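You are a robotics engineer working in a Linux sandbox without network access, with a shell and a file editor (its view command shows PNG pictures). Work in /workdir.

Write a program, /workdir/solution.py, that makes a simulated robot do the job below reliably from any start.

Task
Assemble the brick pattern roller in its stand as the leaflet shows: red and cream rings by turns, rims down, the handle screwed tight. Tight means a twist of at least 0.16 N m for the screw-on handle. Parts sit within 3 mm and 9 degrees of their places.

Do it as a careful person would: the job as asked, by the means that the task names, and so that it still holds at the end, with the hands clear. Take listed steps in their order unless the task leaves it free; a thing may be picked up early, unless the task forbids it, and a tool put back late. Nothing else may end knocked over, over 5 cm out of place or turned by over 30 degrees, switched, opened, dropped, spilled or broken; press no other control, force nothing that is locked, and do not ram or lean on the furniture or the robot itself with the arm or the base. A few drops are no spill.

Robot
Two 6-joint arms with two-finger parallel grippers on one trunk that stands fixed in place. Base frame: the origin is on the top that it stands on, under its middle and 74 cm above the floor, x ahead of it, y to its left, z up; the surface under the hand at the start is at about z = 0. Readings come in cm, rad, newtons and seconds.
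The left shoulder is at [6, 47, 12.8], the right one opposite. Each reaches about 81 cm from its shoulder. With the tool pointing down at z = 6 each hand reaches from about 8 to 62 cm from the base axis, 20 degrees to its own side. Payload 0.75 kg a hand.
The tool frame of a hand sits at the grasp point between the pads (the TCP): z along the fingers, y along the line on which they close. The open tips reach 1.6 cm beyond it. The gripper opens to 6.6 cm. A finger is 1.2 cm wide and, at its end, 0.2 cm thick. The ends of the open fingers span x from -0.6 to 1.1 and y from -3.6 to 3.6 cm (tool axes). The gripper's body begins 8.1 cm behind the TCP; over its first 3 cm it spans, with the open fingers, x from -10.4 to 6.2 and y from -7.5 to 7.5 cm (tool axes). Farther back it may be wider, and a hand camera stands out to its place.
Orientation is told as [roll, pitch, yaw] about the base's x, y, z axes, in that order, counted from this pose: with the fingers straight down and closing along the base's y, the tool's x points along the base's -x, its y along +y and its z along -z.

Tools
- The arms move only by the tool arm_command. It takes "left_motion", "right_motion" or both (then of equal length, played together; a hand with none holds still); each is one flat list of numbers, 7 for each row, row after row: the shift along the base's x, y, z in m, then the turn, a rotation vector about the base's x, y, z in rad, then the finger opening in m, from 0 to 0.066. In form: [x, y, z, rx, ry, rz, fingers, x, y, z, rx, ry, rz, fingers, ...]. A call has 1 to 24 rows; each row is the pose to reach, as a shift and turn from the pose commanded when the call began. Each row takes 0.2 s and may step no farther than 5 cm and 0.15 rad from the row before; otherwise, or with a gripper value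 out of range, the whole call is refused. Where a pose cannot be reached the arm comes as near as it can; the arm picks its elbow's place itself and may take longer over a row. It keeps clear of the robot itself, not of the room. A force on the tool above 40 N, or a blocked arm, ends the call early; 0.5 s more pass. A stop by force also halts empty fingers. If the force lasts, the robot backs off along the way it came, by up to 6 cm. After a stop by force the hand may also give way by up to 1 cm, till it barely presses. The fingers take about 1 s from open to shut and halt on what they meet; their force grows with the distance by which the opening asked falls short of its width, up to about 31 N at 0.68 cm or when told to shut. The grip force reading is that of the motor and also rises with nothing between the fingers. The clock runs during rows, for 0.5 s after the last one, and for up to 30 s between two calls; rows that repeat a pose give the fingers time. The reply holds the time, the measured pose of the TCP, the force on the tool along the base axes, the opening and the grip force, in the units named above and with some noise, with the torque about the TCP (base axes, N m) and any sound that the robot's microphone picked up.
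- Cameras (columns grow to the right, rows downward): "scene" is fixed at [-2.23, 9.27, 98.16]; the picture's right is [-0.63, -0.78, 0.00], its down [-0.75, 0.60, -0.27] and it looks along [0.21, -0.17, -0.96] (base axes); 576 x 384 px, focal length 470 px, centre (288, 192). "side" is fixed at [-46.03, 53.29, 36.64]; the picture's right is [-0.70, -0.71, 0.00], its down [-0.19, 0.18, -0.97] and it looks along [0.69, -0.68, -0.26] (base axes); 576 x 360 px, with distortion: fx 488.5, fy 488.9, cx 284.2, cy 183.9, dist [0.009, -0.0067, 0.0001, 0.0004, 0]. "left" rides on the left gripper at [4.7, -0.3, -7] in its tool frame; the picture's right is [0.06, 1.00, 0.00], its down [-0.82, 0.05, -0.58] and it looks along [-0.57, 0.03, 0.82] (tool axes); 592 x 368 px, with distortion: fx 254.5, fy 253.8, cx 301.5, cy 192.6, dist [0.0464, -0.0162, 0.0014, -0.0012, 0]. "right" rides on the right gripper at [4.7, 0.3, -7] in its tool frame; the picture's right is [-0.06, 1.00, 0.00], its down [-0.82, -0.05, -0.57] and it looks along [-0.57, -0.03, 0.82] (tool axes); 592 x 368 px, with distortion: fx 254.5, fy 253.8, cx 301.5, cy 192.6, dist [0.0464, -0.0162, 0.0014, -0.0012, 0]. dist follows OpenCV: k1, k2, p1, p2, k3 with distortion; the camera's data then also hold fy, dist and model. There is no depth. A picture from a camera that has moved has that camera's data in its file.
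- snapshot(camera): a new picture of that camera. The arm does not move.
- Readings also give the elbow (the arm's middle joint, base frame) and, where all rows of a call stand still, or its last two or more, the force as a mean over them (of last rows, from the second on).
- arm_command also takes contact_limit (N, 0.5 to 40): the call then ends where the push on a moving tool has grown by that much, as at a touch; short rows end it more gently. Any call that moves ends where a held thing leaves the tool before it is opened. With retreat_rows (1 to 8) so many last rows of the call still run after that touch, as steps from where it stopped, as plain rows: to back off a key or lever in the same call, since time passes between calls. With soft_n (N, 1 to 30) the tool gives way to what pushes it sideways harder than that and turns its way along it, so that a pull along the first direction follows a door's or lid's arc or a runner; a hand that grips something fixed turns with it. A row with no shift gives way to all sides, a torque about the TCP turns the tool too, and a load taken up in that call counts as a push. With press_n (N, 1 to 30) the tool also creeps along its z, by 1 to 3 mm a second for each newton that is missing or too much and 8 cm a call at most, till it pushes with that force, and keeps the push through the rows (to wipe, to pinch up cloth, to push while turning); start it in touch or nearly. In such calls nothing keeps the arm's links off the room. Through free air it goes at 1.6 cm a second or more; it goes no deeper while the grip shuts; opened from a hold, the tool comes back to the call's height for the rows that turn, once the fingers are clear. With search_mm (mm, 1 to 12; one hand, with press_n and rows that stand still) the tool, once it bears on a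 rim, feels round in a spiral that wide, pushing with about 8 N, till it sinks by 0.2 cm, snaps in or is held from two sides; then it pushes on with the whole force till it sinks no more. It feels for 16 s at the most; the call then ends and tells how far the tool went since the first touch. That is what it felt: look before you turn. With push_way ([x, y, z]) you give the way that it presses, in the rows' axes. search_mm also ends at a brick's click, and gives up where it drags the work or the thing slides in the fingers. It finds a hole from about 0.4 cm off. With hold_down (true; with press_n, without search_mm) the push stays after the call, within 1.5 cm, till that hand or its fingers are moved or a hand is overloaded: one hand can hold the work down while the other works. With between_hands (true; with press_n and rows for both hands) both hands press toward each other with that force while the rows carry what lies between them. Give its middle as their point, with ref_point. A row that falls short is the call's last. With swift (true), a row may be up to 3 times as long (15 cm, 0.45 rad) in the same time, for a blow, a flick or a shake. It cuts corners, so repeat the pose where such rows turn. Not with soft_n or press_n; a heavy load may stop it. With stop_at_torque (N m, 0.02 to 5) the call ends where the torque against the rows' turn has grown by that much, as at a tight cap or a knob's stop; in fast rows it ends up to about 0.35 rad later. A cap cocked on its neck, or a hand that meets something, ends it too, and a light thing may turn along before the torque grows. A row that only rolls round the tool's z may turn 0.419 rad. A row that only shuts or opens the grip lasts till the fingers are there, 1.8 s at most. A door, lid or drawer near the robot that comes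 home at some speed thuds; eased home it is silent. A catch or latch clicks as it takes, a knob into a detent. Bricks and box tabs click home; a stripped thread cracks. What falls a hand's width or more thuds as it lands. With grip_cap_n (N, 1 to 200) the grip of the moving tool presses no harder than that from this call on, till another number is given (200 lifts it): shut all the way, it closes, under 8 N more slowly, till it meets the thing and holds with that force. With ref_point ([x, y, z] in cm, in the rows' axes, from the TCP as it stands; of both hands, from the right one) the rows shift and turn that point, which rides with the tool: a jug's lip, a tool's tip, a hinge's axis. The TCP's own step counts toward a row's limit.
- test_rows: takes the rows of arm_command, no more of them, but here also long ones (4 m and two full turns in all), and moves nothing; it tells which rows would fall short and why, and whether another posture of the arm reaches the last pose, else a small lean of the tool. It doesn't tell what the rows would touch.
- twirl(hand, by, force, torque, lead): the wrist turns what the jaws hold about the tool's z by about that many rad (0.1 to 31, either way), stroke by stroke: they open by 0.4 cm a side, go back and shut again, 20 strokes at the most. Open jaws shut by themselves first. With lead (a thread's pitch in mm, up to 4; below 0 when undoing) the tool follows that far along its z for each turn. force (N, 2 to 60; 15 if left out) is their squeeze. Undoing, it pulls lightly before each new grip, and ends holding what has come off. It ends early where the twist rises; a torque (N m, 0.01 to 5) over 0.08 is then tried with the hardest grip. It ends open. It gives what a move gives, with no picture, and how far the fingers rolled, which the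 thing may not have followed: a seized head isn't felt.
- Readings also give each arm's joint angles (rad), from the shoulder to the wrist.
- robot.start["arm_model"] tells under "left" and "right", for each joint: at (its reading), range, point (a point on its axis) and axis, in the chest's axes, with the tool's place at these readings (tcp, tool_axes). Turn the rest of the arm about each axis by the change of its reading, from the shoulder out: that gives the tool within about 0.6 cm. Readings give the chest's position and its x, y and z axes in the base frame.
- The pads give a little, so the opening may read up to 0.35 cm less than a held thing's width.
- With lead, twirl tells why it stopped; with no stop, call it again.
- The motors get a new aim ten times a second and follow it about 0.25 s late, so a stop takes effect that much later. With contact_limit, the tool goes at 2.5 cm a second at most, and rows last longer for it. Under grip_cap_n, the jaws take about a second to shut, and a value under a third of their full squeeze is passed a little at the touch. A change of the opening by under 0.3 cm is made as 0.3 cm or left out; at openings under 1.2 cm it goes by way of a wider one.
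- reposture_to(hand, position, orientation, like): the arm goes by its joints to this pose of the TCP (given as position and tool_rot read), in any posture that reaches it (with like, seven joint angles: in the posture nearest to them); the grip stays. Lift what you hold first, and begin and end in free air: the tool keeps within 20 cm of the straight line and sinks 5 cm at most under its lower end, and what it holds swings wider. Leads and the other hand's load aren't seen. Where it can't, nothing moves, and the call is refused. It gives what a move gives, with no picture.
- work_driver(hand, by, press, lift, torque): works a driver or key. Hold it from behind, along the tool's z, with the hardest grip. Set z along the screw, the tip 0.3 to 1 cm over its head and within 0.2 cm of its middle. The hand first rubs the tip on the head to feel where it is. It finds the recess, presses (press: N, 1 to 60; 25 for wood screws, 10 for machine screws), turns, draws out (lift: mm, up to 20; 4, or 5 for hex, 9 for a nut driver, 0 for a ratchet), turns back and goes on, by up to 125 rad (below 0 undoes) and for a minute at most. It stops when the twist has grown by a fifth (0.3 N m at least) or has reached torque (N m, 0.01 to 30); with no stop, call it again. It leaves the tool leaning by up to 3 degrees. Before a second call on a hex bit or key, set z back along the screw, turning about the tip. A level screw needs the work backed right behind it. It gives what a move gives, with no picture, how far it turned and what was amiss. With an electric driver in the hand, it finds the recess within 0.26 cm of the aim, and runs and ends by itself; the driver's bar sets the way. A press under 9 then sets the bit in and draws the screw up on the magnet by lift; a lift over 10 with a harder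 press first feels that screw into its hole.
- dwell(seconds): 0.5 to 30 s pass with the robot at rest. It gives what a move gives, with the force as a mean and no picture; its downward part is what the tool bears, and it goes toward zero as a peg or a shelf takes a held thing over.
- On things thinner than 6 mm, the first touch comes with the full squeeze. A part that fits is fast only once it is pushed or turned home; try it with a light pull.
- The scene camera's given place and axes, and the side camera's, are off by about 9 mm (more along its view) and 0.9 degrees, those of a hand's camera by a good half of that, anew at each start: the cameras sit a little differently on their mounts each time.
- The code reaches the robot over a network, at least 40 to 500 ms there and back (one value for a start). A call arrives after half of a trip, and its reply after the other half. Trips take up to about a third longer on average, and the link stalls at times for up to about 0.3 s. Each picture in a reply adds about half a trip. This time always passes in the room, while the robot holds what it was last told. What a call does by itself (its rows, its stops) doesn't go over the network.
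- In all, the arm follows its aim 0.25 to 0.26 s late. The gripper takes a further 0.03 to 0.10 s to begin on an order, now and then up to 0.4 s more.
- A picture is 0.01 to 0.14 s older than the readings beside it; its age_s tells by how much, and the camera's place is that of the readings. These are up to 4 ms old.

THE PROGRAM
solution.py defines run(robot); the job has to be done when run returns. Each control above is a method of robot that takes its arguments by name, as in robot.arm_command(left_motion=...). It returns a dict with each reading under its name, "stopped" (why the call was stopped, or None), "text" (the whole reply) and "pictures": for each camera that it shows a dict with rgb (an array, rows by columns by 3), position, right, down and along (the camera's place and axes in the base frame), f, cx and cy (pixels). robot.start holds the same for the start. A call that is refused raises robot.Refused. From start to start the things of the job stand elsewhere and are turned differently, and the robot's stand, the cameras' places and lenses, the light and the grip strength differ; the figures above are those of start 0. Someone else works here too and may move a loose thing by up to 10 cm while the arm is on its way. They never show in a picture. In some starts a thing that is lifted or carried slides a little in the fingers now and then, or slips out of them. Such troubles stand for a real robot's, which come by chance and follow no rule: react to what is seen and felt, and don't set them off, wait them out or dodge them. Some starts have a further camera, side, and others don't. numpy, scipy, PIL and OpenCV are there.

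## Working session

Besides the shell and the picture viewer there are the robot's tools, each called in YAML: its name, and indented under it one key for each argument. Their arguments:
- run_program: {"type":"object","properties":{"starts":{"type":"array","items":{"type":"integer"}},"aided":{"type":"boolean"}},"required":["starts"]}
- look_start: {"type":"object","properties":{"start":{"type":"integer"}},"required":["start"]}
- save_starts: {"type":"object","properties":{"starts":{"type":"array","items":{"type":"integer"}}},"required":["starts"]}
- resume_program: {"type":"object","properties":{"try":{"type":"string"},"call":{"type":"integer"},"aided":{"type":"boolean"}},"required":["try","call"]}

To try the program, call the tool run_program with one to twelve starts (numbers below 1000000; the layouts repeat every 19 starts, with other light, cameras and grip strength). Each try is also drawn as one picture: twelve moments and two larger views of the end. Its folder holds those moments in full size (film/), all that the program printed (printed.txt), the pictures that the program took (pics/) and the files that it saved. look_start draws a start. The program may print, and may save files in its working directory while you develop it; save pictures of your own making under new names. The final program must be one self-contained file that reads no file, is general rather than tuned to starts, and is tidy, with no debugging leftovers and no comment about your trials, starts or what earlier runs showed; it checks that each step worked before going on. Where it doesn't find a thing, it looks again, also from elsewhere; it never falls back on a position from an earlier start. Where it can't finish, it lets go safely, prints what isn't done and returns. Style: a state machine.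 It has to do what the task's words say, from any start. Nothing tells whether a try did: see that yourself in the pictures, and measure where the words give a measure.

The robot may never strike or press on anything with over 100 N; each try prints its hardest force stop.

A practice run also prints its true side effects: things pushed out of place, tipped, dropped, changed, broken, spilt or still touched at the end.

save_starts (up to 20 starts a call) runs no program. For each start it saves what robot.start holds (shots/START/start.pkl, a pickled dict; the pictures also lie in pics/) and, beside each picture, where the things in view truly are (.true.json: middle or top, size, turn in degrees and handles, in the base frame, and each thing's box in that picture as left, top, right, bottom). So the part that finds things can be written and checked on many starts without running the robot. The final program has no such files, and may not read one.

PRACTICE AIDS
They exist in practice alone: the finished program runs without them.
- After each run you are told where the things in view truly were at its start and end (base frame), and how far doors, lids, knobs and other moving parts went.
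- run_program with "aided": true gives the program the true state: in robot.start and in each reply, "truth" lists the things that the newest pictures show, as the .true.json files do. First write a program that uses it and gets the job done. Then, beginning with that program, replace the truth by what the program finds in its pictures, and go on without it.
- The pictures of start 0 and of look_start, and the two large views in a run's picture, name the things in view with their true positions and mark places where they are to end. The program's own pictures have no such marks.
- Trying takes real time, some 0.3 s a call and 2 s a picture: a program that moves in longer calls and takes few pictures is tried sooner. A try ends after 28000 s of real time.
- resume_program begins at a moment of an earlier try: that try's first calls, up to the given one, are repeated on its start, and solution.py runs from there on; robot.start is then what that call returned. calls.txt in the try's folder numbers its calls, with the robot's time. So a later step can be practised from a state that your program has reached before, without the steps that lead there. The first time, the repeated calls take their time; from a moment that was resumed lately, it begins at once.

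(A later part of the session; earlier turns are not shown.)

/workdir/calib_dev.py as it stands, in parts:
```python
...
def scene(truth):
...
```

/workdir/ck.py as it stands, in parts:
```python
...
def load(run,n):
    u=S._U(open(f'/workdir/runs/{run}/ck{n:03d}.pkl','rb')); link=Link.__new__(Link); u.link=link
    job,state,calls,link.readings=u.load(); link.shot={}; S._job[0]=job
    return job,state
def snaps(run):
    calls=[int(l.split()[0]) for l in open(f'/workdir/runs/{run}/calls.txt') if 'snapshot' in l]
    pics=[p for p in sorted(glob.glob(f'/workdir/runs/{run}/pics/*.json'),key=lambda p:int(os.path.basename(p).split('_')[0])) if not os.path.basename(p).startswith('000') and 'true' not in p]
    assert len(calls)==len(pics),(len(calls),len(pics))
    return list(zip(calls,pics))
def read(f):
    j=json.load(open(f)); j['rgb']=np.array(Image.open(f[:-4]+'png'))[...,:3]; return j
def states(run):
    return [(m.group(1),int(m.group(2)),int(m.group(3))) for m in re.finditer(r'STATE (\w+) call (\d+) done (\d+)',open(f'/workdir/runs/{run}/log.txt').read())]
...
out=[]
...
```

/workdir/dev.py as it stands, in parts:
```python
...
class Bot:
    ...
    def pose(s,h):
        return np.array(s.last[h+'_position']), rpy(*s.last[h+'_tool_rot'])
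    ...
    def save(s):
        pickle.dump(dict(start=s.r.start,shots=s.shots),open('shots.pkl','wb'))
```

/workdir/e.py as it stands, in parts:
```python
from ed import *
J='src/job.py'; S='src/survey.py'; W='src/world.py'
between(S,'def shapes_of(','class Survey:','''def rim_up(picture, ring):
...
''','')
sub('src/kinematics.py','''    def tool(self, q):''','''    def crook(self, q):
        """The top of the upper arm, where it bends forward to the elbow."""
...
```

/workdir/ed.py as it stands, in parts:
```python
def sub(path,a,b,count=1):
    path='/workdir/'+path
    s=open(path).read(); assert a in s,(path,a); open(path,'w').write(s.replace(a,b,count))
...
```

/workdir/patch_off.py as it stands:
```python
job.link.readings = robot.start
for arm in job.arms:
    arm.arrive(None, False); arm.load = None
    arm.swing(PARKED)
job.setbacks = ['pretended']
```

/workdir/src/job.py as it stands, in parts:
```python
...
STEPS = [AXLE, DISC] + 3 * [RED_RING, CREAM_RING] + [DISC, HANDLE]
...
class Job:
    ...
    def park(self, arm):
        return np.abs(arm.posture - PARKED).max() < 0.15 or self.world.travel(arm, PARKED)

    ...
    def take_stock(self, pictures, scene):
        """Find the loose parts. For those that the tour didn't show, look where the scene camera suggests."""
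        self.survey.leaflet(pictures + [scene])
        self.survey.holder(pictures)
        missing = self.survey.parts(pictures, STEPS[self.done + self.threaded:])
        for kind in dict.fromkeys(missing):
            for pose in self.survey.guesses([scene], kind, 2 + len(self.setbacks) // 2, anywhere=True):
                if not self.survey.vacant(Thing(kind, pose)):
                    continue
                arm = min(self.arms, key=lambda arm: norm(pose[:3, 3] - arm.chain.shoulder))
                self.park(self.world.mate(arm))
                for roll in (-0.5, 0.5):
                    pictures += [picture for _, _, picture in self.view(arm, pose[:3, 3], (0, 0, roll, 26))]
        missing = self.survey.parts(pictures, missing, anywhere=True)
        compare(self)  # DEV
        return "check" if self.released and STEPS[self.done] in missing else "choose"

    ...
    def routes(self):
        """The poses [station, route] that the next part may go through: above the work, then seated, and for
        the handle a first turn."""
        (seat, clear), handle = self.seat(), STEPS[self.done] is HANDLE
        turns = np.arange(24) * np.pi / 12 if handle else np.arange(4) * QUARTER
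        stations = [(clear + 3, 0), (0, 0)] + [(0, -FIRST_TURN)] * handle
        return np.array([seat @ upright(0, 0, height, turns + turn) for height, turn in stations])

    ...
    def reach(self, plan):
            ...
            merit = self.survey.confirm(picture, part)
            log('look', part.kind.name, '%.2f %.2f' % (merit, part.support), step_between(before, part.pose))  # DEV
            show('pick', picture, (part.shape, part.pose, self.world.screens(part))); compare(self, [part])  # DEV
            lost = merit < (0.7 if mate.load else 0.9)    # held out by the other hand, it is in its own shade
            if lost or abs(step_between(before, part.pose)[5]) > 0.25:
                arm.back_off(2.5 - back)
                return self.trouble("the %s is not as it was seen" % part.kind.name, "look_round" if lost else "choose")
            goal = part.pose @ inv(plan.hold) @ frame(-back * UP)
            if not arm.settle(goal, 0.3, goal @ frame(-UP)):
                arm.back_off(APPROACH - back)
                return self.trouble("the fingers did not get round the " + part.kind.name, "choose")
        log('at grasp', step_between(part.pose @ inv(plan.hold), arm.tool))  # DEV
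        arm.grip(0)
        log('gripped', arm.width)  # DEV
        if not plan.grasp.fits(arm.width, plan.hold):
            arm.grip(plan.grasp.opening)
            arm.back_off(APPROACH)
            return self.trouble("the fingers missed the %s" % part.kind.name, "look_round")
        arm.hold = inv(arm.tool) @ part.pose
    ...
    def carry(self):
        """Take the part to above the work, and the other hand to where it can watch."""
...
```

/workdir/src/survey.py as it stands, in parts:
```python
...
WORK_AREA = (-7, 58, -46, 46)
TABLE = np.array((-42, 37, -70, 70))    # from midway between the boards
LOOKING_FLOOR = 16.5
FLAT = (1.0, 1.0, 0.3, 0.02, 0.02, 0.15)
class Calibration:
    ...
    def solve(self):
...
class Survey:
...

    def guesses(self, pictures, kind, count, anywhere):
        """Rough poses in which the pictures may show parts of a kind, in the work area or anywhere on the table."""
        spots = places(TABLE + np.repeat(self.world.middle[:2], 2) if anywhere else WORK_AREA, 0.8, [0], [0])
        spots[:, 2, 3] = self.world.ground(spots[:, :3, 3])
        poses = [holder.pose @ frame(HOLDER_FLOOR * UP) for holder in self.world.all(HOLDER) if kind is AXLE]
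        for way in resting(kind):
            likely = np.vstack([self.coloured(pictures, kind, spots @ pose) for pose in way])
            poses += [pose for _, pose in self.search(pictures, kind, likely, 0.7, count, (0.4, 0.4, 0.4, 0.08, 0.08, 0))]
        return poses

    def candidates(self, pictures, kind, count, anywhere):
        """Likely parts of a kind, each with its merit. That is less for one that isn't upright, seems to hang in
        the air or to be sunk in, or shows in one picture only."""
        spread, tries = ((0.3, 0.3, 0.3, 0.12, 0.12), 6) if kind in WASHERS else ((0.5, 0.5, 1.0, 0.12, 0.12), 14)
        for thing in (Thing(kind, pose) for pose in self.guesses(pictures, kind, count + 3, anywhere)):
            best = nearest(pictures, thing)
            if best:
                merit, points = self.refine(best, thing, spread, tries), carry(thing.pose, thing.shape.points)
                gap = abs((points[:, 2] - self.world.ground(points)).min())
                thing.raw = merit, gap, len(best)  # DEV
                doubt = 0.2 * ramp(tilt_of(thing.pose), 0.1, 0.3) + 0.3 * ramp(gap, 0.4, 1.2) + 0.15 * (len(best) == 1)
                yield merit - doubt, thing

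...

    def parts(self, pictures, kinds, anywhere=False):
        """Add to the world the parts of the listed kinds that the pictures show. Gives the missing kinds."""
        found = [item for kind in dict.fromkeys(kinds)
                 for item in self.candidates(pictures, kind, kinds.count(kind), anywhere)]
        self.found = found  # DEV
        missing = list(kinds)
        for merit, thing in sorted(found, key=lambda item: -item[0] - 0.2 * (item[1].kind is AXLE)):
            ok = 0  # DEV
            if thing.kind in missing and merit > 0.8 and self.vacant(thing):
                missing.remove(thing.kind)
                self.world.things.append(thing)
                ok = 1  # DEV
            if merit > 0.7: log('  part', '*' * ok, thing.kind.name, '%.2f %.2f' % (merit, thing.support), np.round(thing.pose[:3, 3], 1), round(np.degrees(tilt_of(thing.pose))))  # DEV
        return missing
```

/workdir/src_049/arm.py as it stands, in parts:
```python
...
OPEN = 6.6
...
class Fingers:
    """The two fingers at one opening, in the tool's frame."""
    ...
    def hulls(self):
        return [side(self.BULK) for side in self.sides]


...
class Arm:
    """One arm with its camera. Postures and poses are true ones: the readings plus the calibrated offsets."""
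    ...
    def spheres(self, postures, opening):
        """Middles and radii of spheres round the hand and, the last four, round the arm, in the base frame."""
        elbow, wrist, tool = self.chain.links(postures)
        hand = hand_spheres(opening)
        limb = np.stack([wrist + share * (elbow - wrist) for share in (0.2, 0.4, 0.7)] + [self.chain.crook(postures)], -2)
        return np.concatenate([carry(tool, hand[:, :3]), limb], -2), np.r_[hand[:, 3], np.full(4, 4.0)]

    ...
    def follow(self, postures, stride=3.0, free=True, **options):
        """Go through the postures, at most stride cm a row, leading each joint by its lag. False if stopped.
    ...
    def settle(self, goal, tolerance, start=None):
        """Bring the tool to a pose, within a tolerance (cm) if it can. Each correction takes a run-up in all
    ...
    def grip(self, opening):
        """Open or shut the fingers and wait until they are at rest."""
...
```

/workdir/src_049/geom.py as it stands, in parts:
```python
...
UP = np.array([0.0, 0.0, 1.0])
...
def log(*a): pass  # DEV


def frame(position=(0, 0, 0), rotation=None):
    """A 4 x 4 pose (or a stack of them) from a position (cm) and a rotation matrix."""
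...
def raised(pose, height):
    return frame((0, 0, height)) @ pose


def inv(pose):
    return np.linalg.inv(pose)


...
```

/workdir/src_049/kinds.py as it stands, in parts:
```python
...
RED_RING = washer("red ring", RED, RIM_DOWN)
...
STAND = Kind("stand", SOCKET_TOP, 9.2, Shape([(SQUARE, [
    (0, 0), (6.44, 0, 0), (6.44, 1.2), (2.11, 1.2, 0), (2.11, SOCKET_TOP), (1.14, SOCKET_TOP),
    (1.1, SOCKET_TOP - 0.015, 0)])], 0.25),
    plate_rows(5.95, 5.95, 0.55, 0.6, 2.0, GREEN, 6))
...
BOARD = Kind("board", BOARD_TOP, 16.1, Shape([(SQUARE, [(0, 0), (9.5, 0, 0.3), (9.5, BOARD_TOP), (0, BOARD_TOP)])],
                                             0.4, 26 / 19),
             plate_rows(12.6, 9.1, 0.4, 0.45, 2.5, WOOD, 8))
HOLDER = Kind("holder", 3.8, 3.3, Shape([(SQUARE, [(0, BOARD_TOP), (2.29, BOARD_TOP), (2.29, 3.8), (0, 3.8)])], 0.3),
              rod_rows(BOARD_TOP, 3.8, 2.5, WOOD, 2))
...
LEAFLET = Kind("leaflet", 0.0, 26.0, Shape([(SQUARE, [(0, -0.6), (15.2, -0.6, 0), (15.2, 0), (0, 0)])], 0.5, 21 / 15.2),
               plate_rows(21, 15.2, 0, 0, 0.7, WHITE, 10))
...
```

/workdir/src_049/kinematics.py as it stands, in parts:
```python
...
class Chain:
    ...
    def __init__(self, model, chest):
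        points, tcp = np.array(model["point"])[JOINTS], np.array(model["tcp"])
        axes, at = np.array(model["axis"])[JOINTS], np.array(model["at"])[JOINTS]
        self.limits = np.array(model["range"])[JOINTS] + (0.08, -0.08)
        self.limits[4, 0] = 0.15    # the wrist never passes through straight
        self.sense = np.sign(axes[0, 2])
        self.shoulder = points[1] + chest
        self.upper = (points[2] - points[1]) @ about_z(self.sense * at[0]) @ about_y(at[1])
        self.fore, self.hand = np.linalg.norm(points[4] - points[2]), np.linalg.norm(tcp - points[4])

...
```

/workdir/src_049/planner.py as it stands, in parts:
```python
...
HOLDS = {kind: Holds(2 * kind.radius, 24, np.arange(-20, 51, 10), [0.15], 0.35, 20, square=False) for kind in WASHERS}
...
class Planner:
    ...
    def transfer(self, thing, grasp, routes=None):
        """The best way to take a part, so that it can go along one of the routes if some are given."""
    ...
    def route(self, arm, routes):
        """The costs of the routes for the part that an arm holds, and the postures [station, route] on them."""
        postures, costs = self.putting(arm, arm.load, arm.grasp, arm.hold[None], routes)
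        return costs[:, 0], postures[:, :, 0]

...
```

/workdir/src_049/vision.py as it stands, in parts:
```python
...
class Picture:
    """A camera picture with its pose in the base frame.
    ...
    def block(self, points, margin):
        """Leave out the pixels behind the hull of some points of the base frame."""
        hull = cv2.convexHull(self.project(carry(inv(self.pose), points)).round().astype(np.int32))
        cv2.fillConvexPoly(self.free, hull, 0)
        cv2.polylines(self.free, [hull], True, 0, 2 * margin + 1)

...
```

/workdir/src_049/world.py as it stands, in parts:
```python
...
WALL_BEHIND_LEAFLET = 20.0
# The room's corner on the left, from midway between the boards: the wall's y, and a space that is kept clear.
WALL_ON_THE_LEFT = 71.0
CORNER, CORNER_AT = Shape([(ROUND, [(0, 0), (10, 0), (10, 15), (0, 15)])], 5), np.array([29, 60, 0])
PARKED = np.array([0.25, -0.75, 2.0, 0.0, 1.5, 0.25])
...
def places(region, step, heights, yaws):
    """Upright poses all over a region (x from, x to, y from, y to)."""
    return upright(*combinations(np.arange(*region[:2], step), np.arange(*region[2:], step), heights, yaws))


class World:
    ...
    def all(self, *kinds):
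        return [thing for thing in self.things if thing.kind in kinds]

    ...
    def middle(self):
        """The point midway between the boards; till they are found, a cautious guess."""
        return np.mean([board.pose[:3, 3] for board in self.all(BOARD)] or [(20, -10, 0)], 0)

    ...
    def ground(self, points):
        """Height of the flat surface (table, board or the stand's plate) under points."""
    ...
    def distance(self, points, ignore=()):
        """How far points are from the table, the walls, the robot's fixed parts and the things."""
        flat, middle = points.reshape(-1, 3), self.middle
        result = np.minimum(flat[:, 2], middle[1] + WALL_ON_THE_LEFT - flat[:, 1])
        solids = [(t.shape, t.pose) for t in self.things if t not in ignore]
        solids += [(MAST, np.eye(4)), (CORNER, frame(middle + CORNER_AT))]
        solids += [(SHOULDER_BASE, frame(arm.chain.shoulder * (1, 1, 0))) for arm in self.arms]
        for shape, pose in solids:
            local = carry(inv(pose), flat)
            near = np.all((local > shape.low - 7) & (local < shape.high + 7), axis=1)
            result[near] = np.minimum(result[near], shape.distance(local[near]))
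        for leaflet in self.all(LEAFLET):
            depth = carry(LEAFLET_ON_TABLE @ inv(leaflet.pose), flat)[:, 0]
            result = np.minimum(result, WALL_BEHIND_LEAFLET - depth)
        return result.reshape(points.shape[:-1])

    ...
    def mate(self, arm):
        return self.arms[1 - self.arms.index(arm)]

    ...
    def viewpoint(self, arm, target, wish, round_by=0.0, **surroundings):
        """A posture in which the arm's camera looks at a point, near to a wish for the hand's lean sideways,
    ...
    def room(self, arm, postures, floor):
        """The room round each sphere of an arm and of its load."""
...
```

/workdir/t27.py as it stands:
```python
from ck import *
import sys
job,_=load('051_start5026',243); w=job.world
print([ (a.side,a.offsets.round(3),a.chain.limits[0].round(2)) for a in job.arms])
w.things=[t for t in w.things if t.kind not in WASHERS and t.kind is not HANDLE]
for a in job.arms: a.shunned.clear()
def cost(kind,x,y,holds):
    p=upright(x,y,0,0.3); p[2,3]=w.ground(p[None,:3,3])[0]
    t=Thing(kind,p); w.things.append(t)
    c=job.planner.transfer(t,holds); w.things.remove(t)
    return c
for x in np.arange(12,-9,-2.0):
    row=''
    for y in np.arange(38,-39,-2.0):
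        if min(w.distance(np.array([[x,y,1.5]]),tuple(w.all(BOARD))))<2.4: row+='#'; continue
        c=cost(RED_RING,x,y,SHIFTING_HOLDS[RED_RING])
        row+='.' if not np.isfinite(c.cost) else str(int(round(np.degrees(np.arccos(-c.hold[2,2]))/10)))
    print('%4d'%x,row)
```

```bash
cd /workdir; export OMP_NUM_THREADS=1; sed -i 's/\[\[x,y,1.5\]\]/[[x,y,2.45]]/' t27.py; python t27.py; python - <<'EOF'
import json,glob,numpy as np
P=[]
for s in range(19):
    T=json.load(open(glob.glob(f'/workdir/shots/{s}/**/*scene.true.json',recursive=True)[0])); T=T if isinstance(T,list) else T['things']
    for t in T:
        c=t.get('centre',t.get('middle'))
        if any(k in t['name'] for k in ('pattern ring','disc','handle')) and c[0]<12: P.append((round(c[0]),round(c[1]),t['name'][:3]))
print(sorted(set(P)))
EOF
```

```text
[('left', array([ 0.02 ,  0.01 , -0.015, -0.057,  0.016, -0.005]), array([-2.97,  1.33])), ('right', array([ 0.006,  0.009, -0.017, -0.015,  0.023,  0.045]), array([-2.97,  1.33]))]
  12 ##10222222222.#########42222222222122##
  10 ###0222222222.#########.333322222212###
   8 ###222222333335....###544333333222.2###
   6 ###33.......34444#####44434333333333###
   4 ###4333333444444#######4444443333334###
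   2 ###5434444444445#######5544444444345###
   0 ##..44444445555.#######.55555444444..##
  -2 ##.44445555555..#######..55555555444.##
  -4 #..5555555......#######.......555555..#
  -6 ....5............#####.................
  -8 .5.....................................
[(6, -23, 'scr'), (6, -14, 'end'), (6, 17, 'red'), (6, 22, 'red'), (6, 24, 'red'), (7, 24, 'red'), (7, 26, 'red'), (8, 12, 'red'), (9, 13, 'red'), (9, 19, 'red'), (9, 24, 'red'), (10, 19, 'red'), (11, -29, 'scr'), (11, -24, 'scr'), (11, -23, 'scr'), (11, -20, 'end'), (11, -15, 'end'), (11, -14, 'end'), (11, 12, 'red'), (11, 13, 'red'), (11, 14, 'red'), (11, 17, 'red'), (11, 21, 'red'), (11, 22, 'red'), (11, 26, 'red'), (12, -28, 'scr'), (12, -23, 'scr'), (12, -19, 'end'), (12, -14, 'end'), (12, 14, 'red')]
```

```bash
cd /workdir; export OMP_NUM_THREADS=1; grep -E "STATE choose.*done 6" runs/051_start5026/log.txt; cat > t28.py <<'EOF'
from ck import *
import pickle
n=[n for s,n,d in states('051_start5026') if s=='choose' and d==6][0]
run='050_start5026'; S_=snaps(run)
def mount0(side):
    st=read(f'/workdir/runs/{run}/pics/000_{side}.json'); return st
for first in (281,320,359,399):
    job,_=load('051_start5026',n); w=job.world
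    st=pickle.load(open('/workdir/runs/051_start5026/survey.pkl','rb'))['start']
    class L: readings=st
    fresh={s:Arm(L,s) for s in ('left','right')}
    w.things=[t for t in w.things if t.kind in (BOARD,STAND,LEAFLET,HOLDER) or t is job.roller]
    pics=[]
    for c,f in S_:
        if first<c<first+38 and 'scene' not in f:
            arm=job.arms['right' in f]; p=Picture(read(f))
            q=arm.chain.solve(p.pose@inv(fresh[arm.side].mount))[0]
            tool=arm.chain.tool(q+arm.offsets); p.pose=tool@arm.mount
            for hull in Fingers(6.6).hulls(): p.block(carry(tool,hull),3)
            pics.append(p)
    out.clear()
    missing=job.survey.parts(pics,STEPS[6:])
    print(first,len(pics),[m.name for m in missing]); print('\n'.join(o for o in out if 'red' in o))
    for t in w.all(RED_RING):
        print('  plan',job.planner.transfer(t,HOLDS[RED_RING],job.routes()).cost,job.planner.transfer(t,HOLDS[RED_RING]).cost, t.pose[:3,2:].T.round(2))
    scene=Picture(read(dict(S_)[first]),120); scene.pose=job.scene_pose
    G=job.survey.guesses([scene],RED_RING,2,True); print('  guesses',[g[:3,3].round(1) for g in G])
    for g in G[:1]: print('  views',[w.viewpoint(job.arms[0],g[:3,3],(0,0,r,26),floor=LOOKING_FLOOR) for r in (-.5,.5)])
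EOF
python t28.py
```

```text
436 STATE choose call 278 done 6
281 18 []
  part * red ring 1.29 0.64 [-1.  30.1 -0.2] 1
  plan 8.606853183375115 7.518552117704805 [[ 0.01  0.01  1.  ]
 [-1.04 30.11 -0.21]]
  guesses [array([-3. , 32.3, -0.1])]
  views [array([ 0.825, -1.128,  2.36 ,  0.2  ,  1.849, -1.732]), array([-2.92 , -1.087,  2.35 , -0.195,  1.809,  1.693])]
320 18 []
  part * red ring 1.22 0.73 [-1.1 30.1 -0.2] 1
  part  red ring 0.98 0.73 [-2.  30.3 -0.9] 2
  plan 8.931211161706852 7.842910096036541 [[-0.   -0.01  1.  ]
 [-1.06 30.1  -0.24]]
  guesses [array([-0.7, 30.3,  0.2]), array([-2.9, 32.3, -0. ])]
  views [array([ 0.852, -1.113,  2.347,  0.184,  1.812, -1.549]), array([ 1.25 , -0.724,  2.305,  0.192,  1.722, -0.69 ])]
359 17 []
  part * red ring 1.25 0.64 [-1.4 30.3 -0.3] 1
  part  red ring 1.00 0.73 [-1.9 31.  -0.8] 2
  plan inf inf [[ 0.01 -0.02  1.  ]
 [-1.44 30.32 -0.29]]
  guesses [array([-0.8, 30.2,  0.9]), array([-3.1, 32.3, -0. ])]
  views [array([ 1.139, -0.619,  2.253,  0.171,  1.69 , -1.314]), array([ 1.26 , -0.721,  2.28 ,  0.194,  1.742, -0.681])]
399 18 []
  part * red ring 1.21 0.72 [-1.  30.1 -0.2] 1
  part  red ring 1.18 0.72 [-1.2 30.1 -0.4] 1
  plan 8.652566845900832 7.564265780230521 [[ 0.01 -0.01  1.  ]
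 [-0.98 30.1  -0.22]]
  guesses [array([-0.8, 30.3,  0. ]), array([-2.9, 32.3, -0.3])]
  views [array([ 0.864, -1.114,  2.353,  0.183,  1.807, -1.543]), array([ 1.257, -0.723,  2.31 ,  0.192,  1.716, -0.689])]
```

```bash
cd /workdir; python - <<'EOF'
import pickle,numpy as np
from PIL import Image
ims=[]
for s in (8,2,13,0,5,16,121,125):
    st=pickle.load(open(f'shots/{s}/start.pkl','rb'))
    if 'side' in st['pictures']:
        im=st['pictures']['side']['rgb']; ims.append(np.array(Image.fromarray(im).resize((576,360))))
ims=ims[:4]
Image.fromarray(np.vstack([np.hstack(ims[:2]),np.hstack(ims[2:4])])).save('v/sides.png')
EOF
python - <<'EOF'
import glob,pickle,numpy as np
lo={'left':9,'right':9}
for f in glob.glob('/workdir/runs/04[1379]_*/raw.pkl'):
    try: R=pickle.load(open(f,'rb'))
    except Exception: continue
    for r in R: lo[r[0]]=min(lo[r[0]],r[3][:,0].min())
print(lo)
EOF
```

```text
{'left': np.float64(0.21115464322314795), 'right': np.float64(-0.39039112073500154)}
```

View /workdir/v/sides.png

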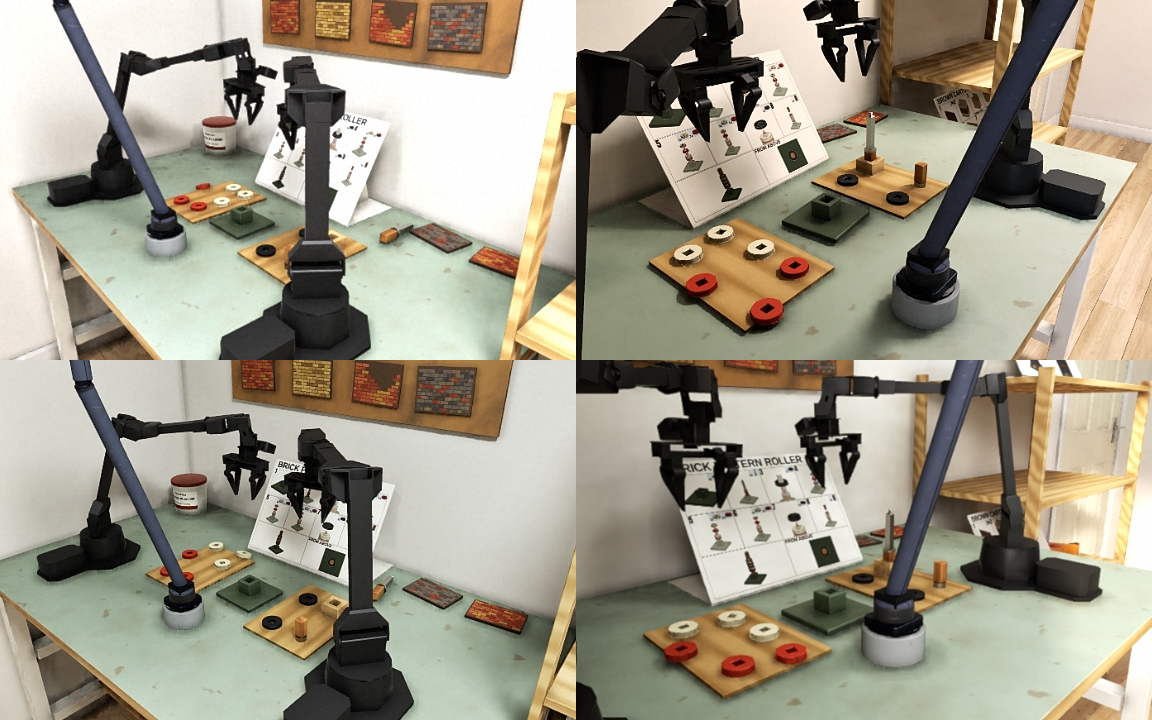

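```bash
cd /workdir; export OMP_NUM_THREADS=1; cat > t29.py <<'EOF'
from ck import *
import pickle
res=[]
for f in sorted(glob.glob('/workdir/runs/04[1379]_*/raw.pkl')):
    run=f.split('/')[-2]
    try:
        R=pickle.load(open(f,'rb')); n=[n for s,n,d in states(run) if s=='choose'][0]; job,_=load(run,n)
    except Exception as e: continue
    arm=job.arms[1]; Q=np.vstack([r[3] for r in R if r[0]=='right'])+arm.offsets
    m,r=arm.spheres(Q,6.6); room=m[...,1]-r-(job.world.middle[1]-71)
    k=np.unravel_index(room.argmin(),room.shape)
    res.append((round(room.min(),1),run,k[1],m[k].round(0).tolist(),job.world.middle[:2].round(0).tolist()))
for r in sorted(res)[:10]: print(r)
print(len(res))
EOF
python t29.py
```

```text
(5.1, '047_start4998', 24, [-2.0, -65.0, 36.0], [20.0, -3.0])
(5.2, '043_start4005', 24, [0.0, -60.0, 39.0], [19.0, 1.0])
(5.2, '047_start5008', 24, [-1.0, -65.0, 36.0], [20.0, -3.0])
(5.4, '041_start3013', 24, [-1.0, -65.0, 36.0], [20.0, -3.0])
(5.5, '041_start3015', 24, [1.0, -65.0, 36.0], [19.0, -4.0])
(5.7, '041_start3017', 24, [1.0, -60.0, 39.0], [19.0, 1.0])
(5.7, '043_start4000', 24, [0.0, -60.0, 39.0], [19.0, 1.0])
(5.7, '043_start4003', 24, [0.0, -65.0, 36.0], [19.0, -4.0])
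(5.8, '043_start4007', 24, [-2.0, -65.0, 36.0], [20.0, -3.0])
(5.9, '043_start4001', 24, [-2.0, -64.0, 36.0], [20.0, -3.0])
36
```

```bash
cd /workdir; cat > /tmp/e5.py <<'EOF'
from ed import *
sub('src/survey.py', '''TABLE = np.array((-42, 37, -70, 70))    # from midway between the boards
''', '''WHOLE_TABLE = (-12, 66, -62, 62)
''')
sub('src/survey.py', '''    def guesses(self, pictures, kind, count, anywhere):
        """Rough poses in which the pictures may show parts of a kind, in the work area or anywhere on the table."""
        spots = places(TABLE + np.repeat(self.world.middle[:2], 2) if anywhere else WORK_AREA, 0.8, [0], [0])
''', '''    def guesses(self, pictures, kind, count, region):
        """Rough poses in which the pictures may show parts of a kind."""
        spots = places(region, 0.8, [0], [0])
''')
sub('src/survey.py', '''kind, count, anywhere):''', '''kind, count, region):''')
sub('src/survey.py', '''count + 3, anywhere)):''', '''count + 3, region)):''')
sub('src/survey.py', '''kinds, anywhere=False):''', '''kinds, region):''')
sub('src/survey.py', '''        found = [item for kind in dict.fromkeys(kinds)
                 for item in self.candidates(pictures, kind, kinds.count(kind), anywhere)]
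''', '''        found = [item for kind in dict.fromkeys(kinds) for item in self.candidates(pictures, kind, kinds.count(kind), region)]
''')
sub('src/survey.py', '''                gap = abs((points[:, 2] - self.world.ground(points)).min())
''', '''                ground = self.world.ground(points)
                gap = abs((points[:, 2] - ground).min())
                thing.pose = raised(thing.pose, max(0, ground.min() - points[:, 2].min()))
''')
sub('src/job.py', '''// 2, anywhere=True):''', '''// 2, WHOLE_TABLE):''')
sub('src/job.py', '''missing, anywhere=True)''', '''missing, WHOLE_TABLE)''')
sub('src/job.py', '''STEPS[self.done + self.threaded:])
        for kind''', '''STEPS[self.done + self.threaded:], WORK_AREA)
        for kind''')
sub('src/job.py', '''            if not arm.settle(goal, 0.3, goal @ frame(-UP)):
''', '''            if not arm.settle(goal, 0.3, goal @ frame(-UP)):
                arm.shunned += 4 * [arm.posture]
''')
sub('src/world.py', '''# The room's corner on the left, from midway between the boards: the wall's y, and a space that is kept clear.
WALL_ON_THE_LEFT = 71.0
''', '''# From midway between the boards: how far it is to the wall on the left and to the shelves on the right, and a
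# space that is kept clear in the room's corner.
ROOM_ASIDE = 71.0
''')
sub('src/world.py', '''middle[1] + WALL_ON_THE_LEFT - flat[:, 1])''', '''ROOM_ASIDE - np.abs(flat[:, 1] - middle[1]))''')
sub('src/kinematics.py', '''        self.limits[4, 0] = 0.15    # the wrist never passes through straight
''', '''        self.limits[0, 0] = -1.1    # the waist never swings far outward,
        self.limits[4, 0] = 0.15    # and the wrist never passes through straight
''')
EOF
python /tmp/e5.py; python build.py; python lint.py | tail -5; sed -i 's/STEPS\[6:\])/STEPS[6:],WORK_AREA)/; s/RED_RING,2,True/RED_RING,2,WHOLE_TABLE/' t28.py; OMP_NUM_THREADS=1 python t28.py | grep -A1 plan
cp patch_off.py patch.py; echo "051_start5024/ck045.pkl look_round" > resume.txt; sed -n 145,150p runs/050_start5024/calls.txt
```

```text
2093 lines
2037 285
2054 152
2080 150
2084 210
2091 202
  plan 6.745425979029365 5.657124913359055 [[ 0.01  0.01  1.  ]
 [-1.04 30.11  0.03]]
--
  plan 6.901578584429372 5.813277518759062 [[-0.   -0.    1.  ]
 [-0.95 30.07  0.01]]
--
  plan 7.141331893572698 6.053030827902387 [[ 0.01 -0.02  1.  ]
 [-1.42 30.29  0.04]]
--
  plan 6.71352471237801 5.6252236467077 [[ 0.01 -0.01  1.  ]
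 [-0.95 30.09  0.03]]
145 316.6 s snapshot
146 318.1 s arm_command
147 318.3 s snapshot
148 346.3 s arm_command
149 346.6 s snapshot
150 350.3 s arm_command
```

resume_program:
  try: "050_start5024"
  call: 148

```text
start 5024: the program ran to its end; ended at 1362 s after 654 calls; force stops 0; side effects: none; picture: runs/053_start5024/film.png
truly, at the start (base frame, cm): roller stand middle [21.6, -2.1, 2.5], turned -88.0 degrees; roller axle middle [49.3, -33.4, 1.3], turned -85.0 degrees; end disc middle [16.5, -19.0, 1.3], turned -90.0 degrees; red pattern ring middle [16.0, 21.0, 1.4], turned -90.0 degrees; cream pattern ring middle [24.5, 12.0, 1.4], turned -90.0 degrees; red pattern ring middle [17.5, 13.7, 1.4], turned 147.0 degrees; cream pattern ring middle [33.3, 18.7, 1.4], turned 56.0 degrees; red pattern ring middle [27.1, 26.9, 1.1], turned 164.0 degrees; cream pattern ring middle [33.0, 12.0, 1.4], turned -90.0 degrees; end disc middle [30.5, -19.0, 1.3], turned -90.0 degrees; screw-on handle middle [16.5, -28.0, 3.6], turned -90.0 degrees; ring parts board middle [24.5, 16.5, 0.4], turned -90.0 degrees; axle parts board middle [24.5, -23.5, 1.9], turned -90.0 degrees; roller leaflet middle [52.4, -0.6, 13.3], turned -91.0 degrees; grey trial tile middle [56.0, -41.5, 0.4], turned -99.0 degrees
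truly, at the end (base frame, cm): roller stand middle [21.6, -2.1, 2.5], turned -88.0 degrees; roller axle middle [21.6, -2.1, 9.1], turned -90.0 degrees; end disc middle [21.6, -2.1, 15.1], turned -94.0 degrees; red pattern ring middle [21.6, -2.1, 10.8], turned -92.0 degrees; cream pattern ring middle [21.6, -2.1, 14.1], turned -93.0 degrees; red pattern ring middle [21.6, -2.1, 13.0], turned 177.0 degrees; cream pattern ring middle [21.6, -2.1, 11.9], turned 87.0 degrees; red pattern ring middle [21.6, -2.1, 8.6], turned -1.0 degrees; cream pattern ring middle [21.6, -2.1, 9.7], turned -92.0 degrees; end disc middle [21.6, -2.1, 7.6], turned -91.0 degrees; screw-on handle middle [21.6, -2.1, 18.3], turned 15.0 degrees; axle parts board middle [24.5, -23.5, 1.9], turned -90.0 degrees; ring parts board middle [24.5, 16.5, 0.4], turned -90.0 degrees; sealed plaster tub middle [53.5, 56.5, 6.4], turned -75.0 degrees; grey trial tile middle [56.0, -41.5, 0.4], turned -99.0 degrees
The roller is assembled, and its handle is tightened to 0.34 N m.
```

```bash
cd /workdir; echo "051_start5026/ck278.pkl look_round" > resume.txt; cat stunt_off.py
```

```text
# practice only: lay one red and one cream ring rim up, and drop parts in mid-carry
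START=int(_os.getcwd().split('start')[-1]); _did=set(); _rng=np.random.default_rng(START)
_drops={0,11-2,int(_rng.integers(1,9)),int(_rng.integers(1,9))} if START%2 else {int(_rng.integers(2,8)),int(_rng.integers(1,9))}
def stunts(job,state):
    if state=='turn_over' or job.setbacks: return
    if START%2==0 and state=='carry' and job.done in (2,3,6,7) and ('flip',job.done) not in _did:
        _did.add(('flip',job.done)); log('STUNT flip')
        s=job.turn_over()
        if s!='inspect': return s
        job.inspect(); job.set_down(); job.setbacks=[]
        return 'look_round' if job.done<6 else 'choose'
    if state=='carry' and job.done in _drops and ('drop',job.done) not in _did:
        _did.add(('drop',job.done)); arm=job.arm
        costs,postures=job.planner.route(arm,job.routes()); goal=postures[0,costs.argmin()]
        way=job.world.way(arm,arm.posture,goal,0.0); P=[arm.posture]+list(way.postures)
        P=np.vstack([np.linspace(a,b,10) for a,b in zip(P,P[1:])]); d=np.r_[0,np.cumsum(np.abs(np.diff(P,axis=0)).max(1))]
        k=np.searchsorted(d,_rng.uniform(0.02,0.9)*d[-1]); job.park(job.world.mate(arm)); arm.follow(P[1:k+1])
        log('STUNT drop',job.part.kind.name,(arm.tool@arm.hold)[:3,3])
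        arm.grip(OPEN); arm.grip(0)
```

resume_program:
  try: "050_start5026"
  call: 319

```text
start 5026: the program ran to its end; ended at 1260 s after 473 calls; force stops 0; side effects: none; picture: runs/054_start5026/film.png
truly, at the start (base frame, cm): roller stand middle [16.6, 0.9, 2.5], turned -98.0 degrees; roller axle middle [24.9, -23.2, 8.3], turned -92.0 degrees; end disc middle [11.1, -14.2, 1.3], turned -92.0 degrees; red pattern ring middle [6.0, 24.3, 1.2], turned 78.0 degrees; cream pattern ring middle [19.5, 17.0, 1.4], turned -90.0 degrees; red pattern ring middle [11.0, 17.0, 1.4], turned -90.0 degrees; cream pattern ring middle [27.0, 31.5, 1.2], turned -59.0 degrees; red pattern ring middle [19.5, 26.0, 1.4], turned -90.0 degrees; cream pattern ring middle [29.8, 21.3, 1.4], turned 156.0 degrees; end disc middle [25.1, -14.7, 1.3], turned -92.0 degrees; screw-on handle middle [10.8, -23.2, 3.6], turned -92.0 degrees; roller leaflet middle [47.0, -4.7, 13.3], turned -88.0 degrees; axle parts board middle [19.0, -19.0, 1.9], turned -92.0 degrees; ring parts board middle [19.5, 21.5, 0.4], turned -90.0 degrees; sealed plaster tub middle [48.5, 61.5, 6.4], turned -75.0 degrees; grey trial tile middle [51.0, -36.5, 0.4], turned -99.0 degrees
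truly, at the end (base frame, cm): roller stand middle [16.6, 0.9, 2.5], turned -98.0 degrees; roller axle middle [16.6, 0.9, 9.1], turned -10.0 degrees; end disc middle [16.6, 0.9, 15.1], turned -104.0 degrees; red pattern ring middle [16.6, 0.9, 13.0], turned 167.0 degrees; cream pattern ring middle [16.6, 0.9, 11.9], turned -103.0 degrees; red pattern ring middle [16.6, 0.9, 8.6], turned -101.0 degrees; cream pattern ring middle [16.6, 0.9, 9.7], turned 78.0 degrees; red pattern ring middle [16.6, 0.9, 10.8], turned -102.0 degrees; cream pattern ring middle [16.6, 0.9, 14.1], turned -103.0 degrees; end disc middle [16.6, 1.0, 7.6], turned -101.0 degrees; screw-on handle middle [16.6, 0.9, 18.3], turned -36.0 degrees; ring parts board middle [19.4, 21.6, 0.4], turned -90.0 degrees; axle parts board middle [18.9, -19.0, 1.9], turned -92.0 degrees; sealed plaster tub middle [48.5, 61.5, 6.4], turned -75.0 degrees; grey trial tile middle [51.0, -36.5, 0.4], turned -99.0 degrees; red trial tile middle [51.0, -53.5, 0.4], turned -84.0 degrees
Setback: the fingers did not get round the red ring.
The roller is assembled, and its handle is tightened to 0.31 N m.
```

```bash
cd /workdir; rm -f resume.txt patch.py; cp -r src src_054; cat > stunt.py <<'EOF'
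# practice only: drop parts in mid-carry
START=int(_os.getcwd().split('start')[-1]); _did=set(); _rng=np.random.default_rng(START)
_drops={0,9,*[int(k) for k in _rng.choice(np.arange(1,9),3,replace=False)]}
def stunts(job,state):
    if state=='carry' and job.done in _drops and job.done not in _did:
        _did.add(job.done); arm=job.arm
        costs,postures=job.planner.route(arm,job.routes()); goal=postures[0,costs.argmin()]
        way=job.world.way(arm,arm.posture,goal,0.0); P=[arm.posture]+list(way.postures)
        P=np.vstack([np.linspace(a,b,10) for a,b in zip(P,P[1:])]); d=np.r_[0,np.cumsum(np.abs(np.diff(P,axis=0)).max(1))]
        k=np.searchsorted(d,_rng.uniform(0.02,0.95)*d[-1]); job.park(job.world.mate(arm)); arm.follow(P[1:k+1])
        log('STUNT drop',job.part.kind.name,(arm.tool@arm.hold)[:3,3])
        arm.grip(OPEN); arm.grip(0)
EOF
```

```text
(no output)
```

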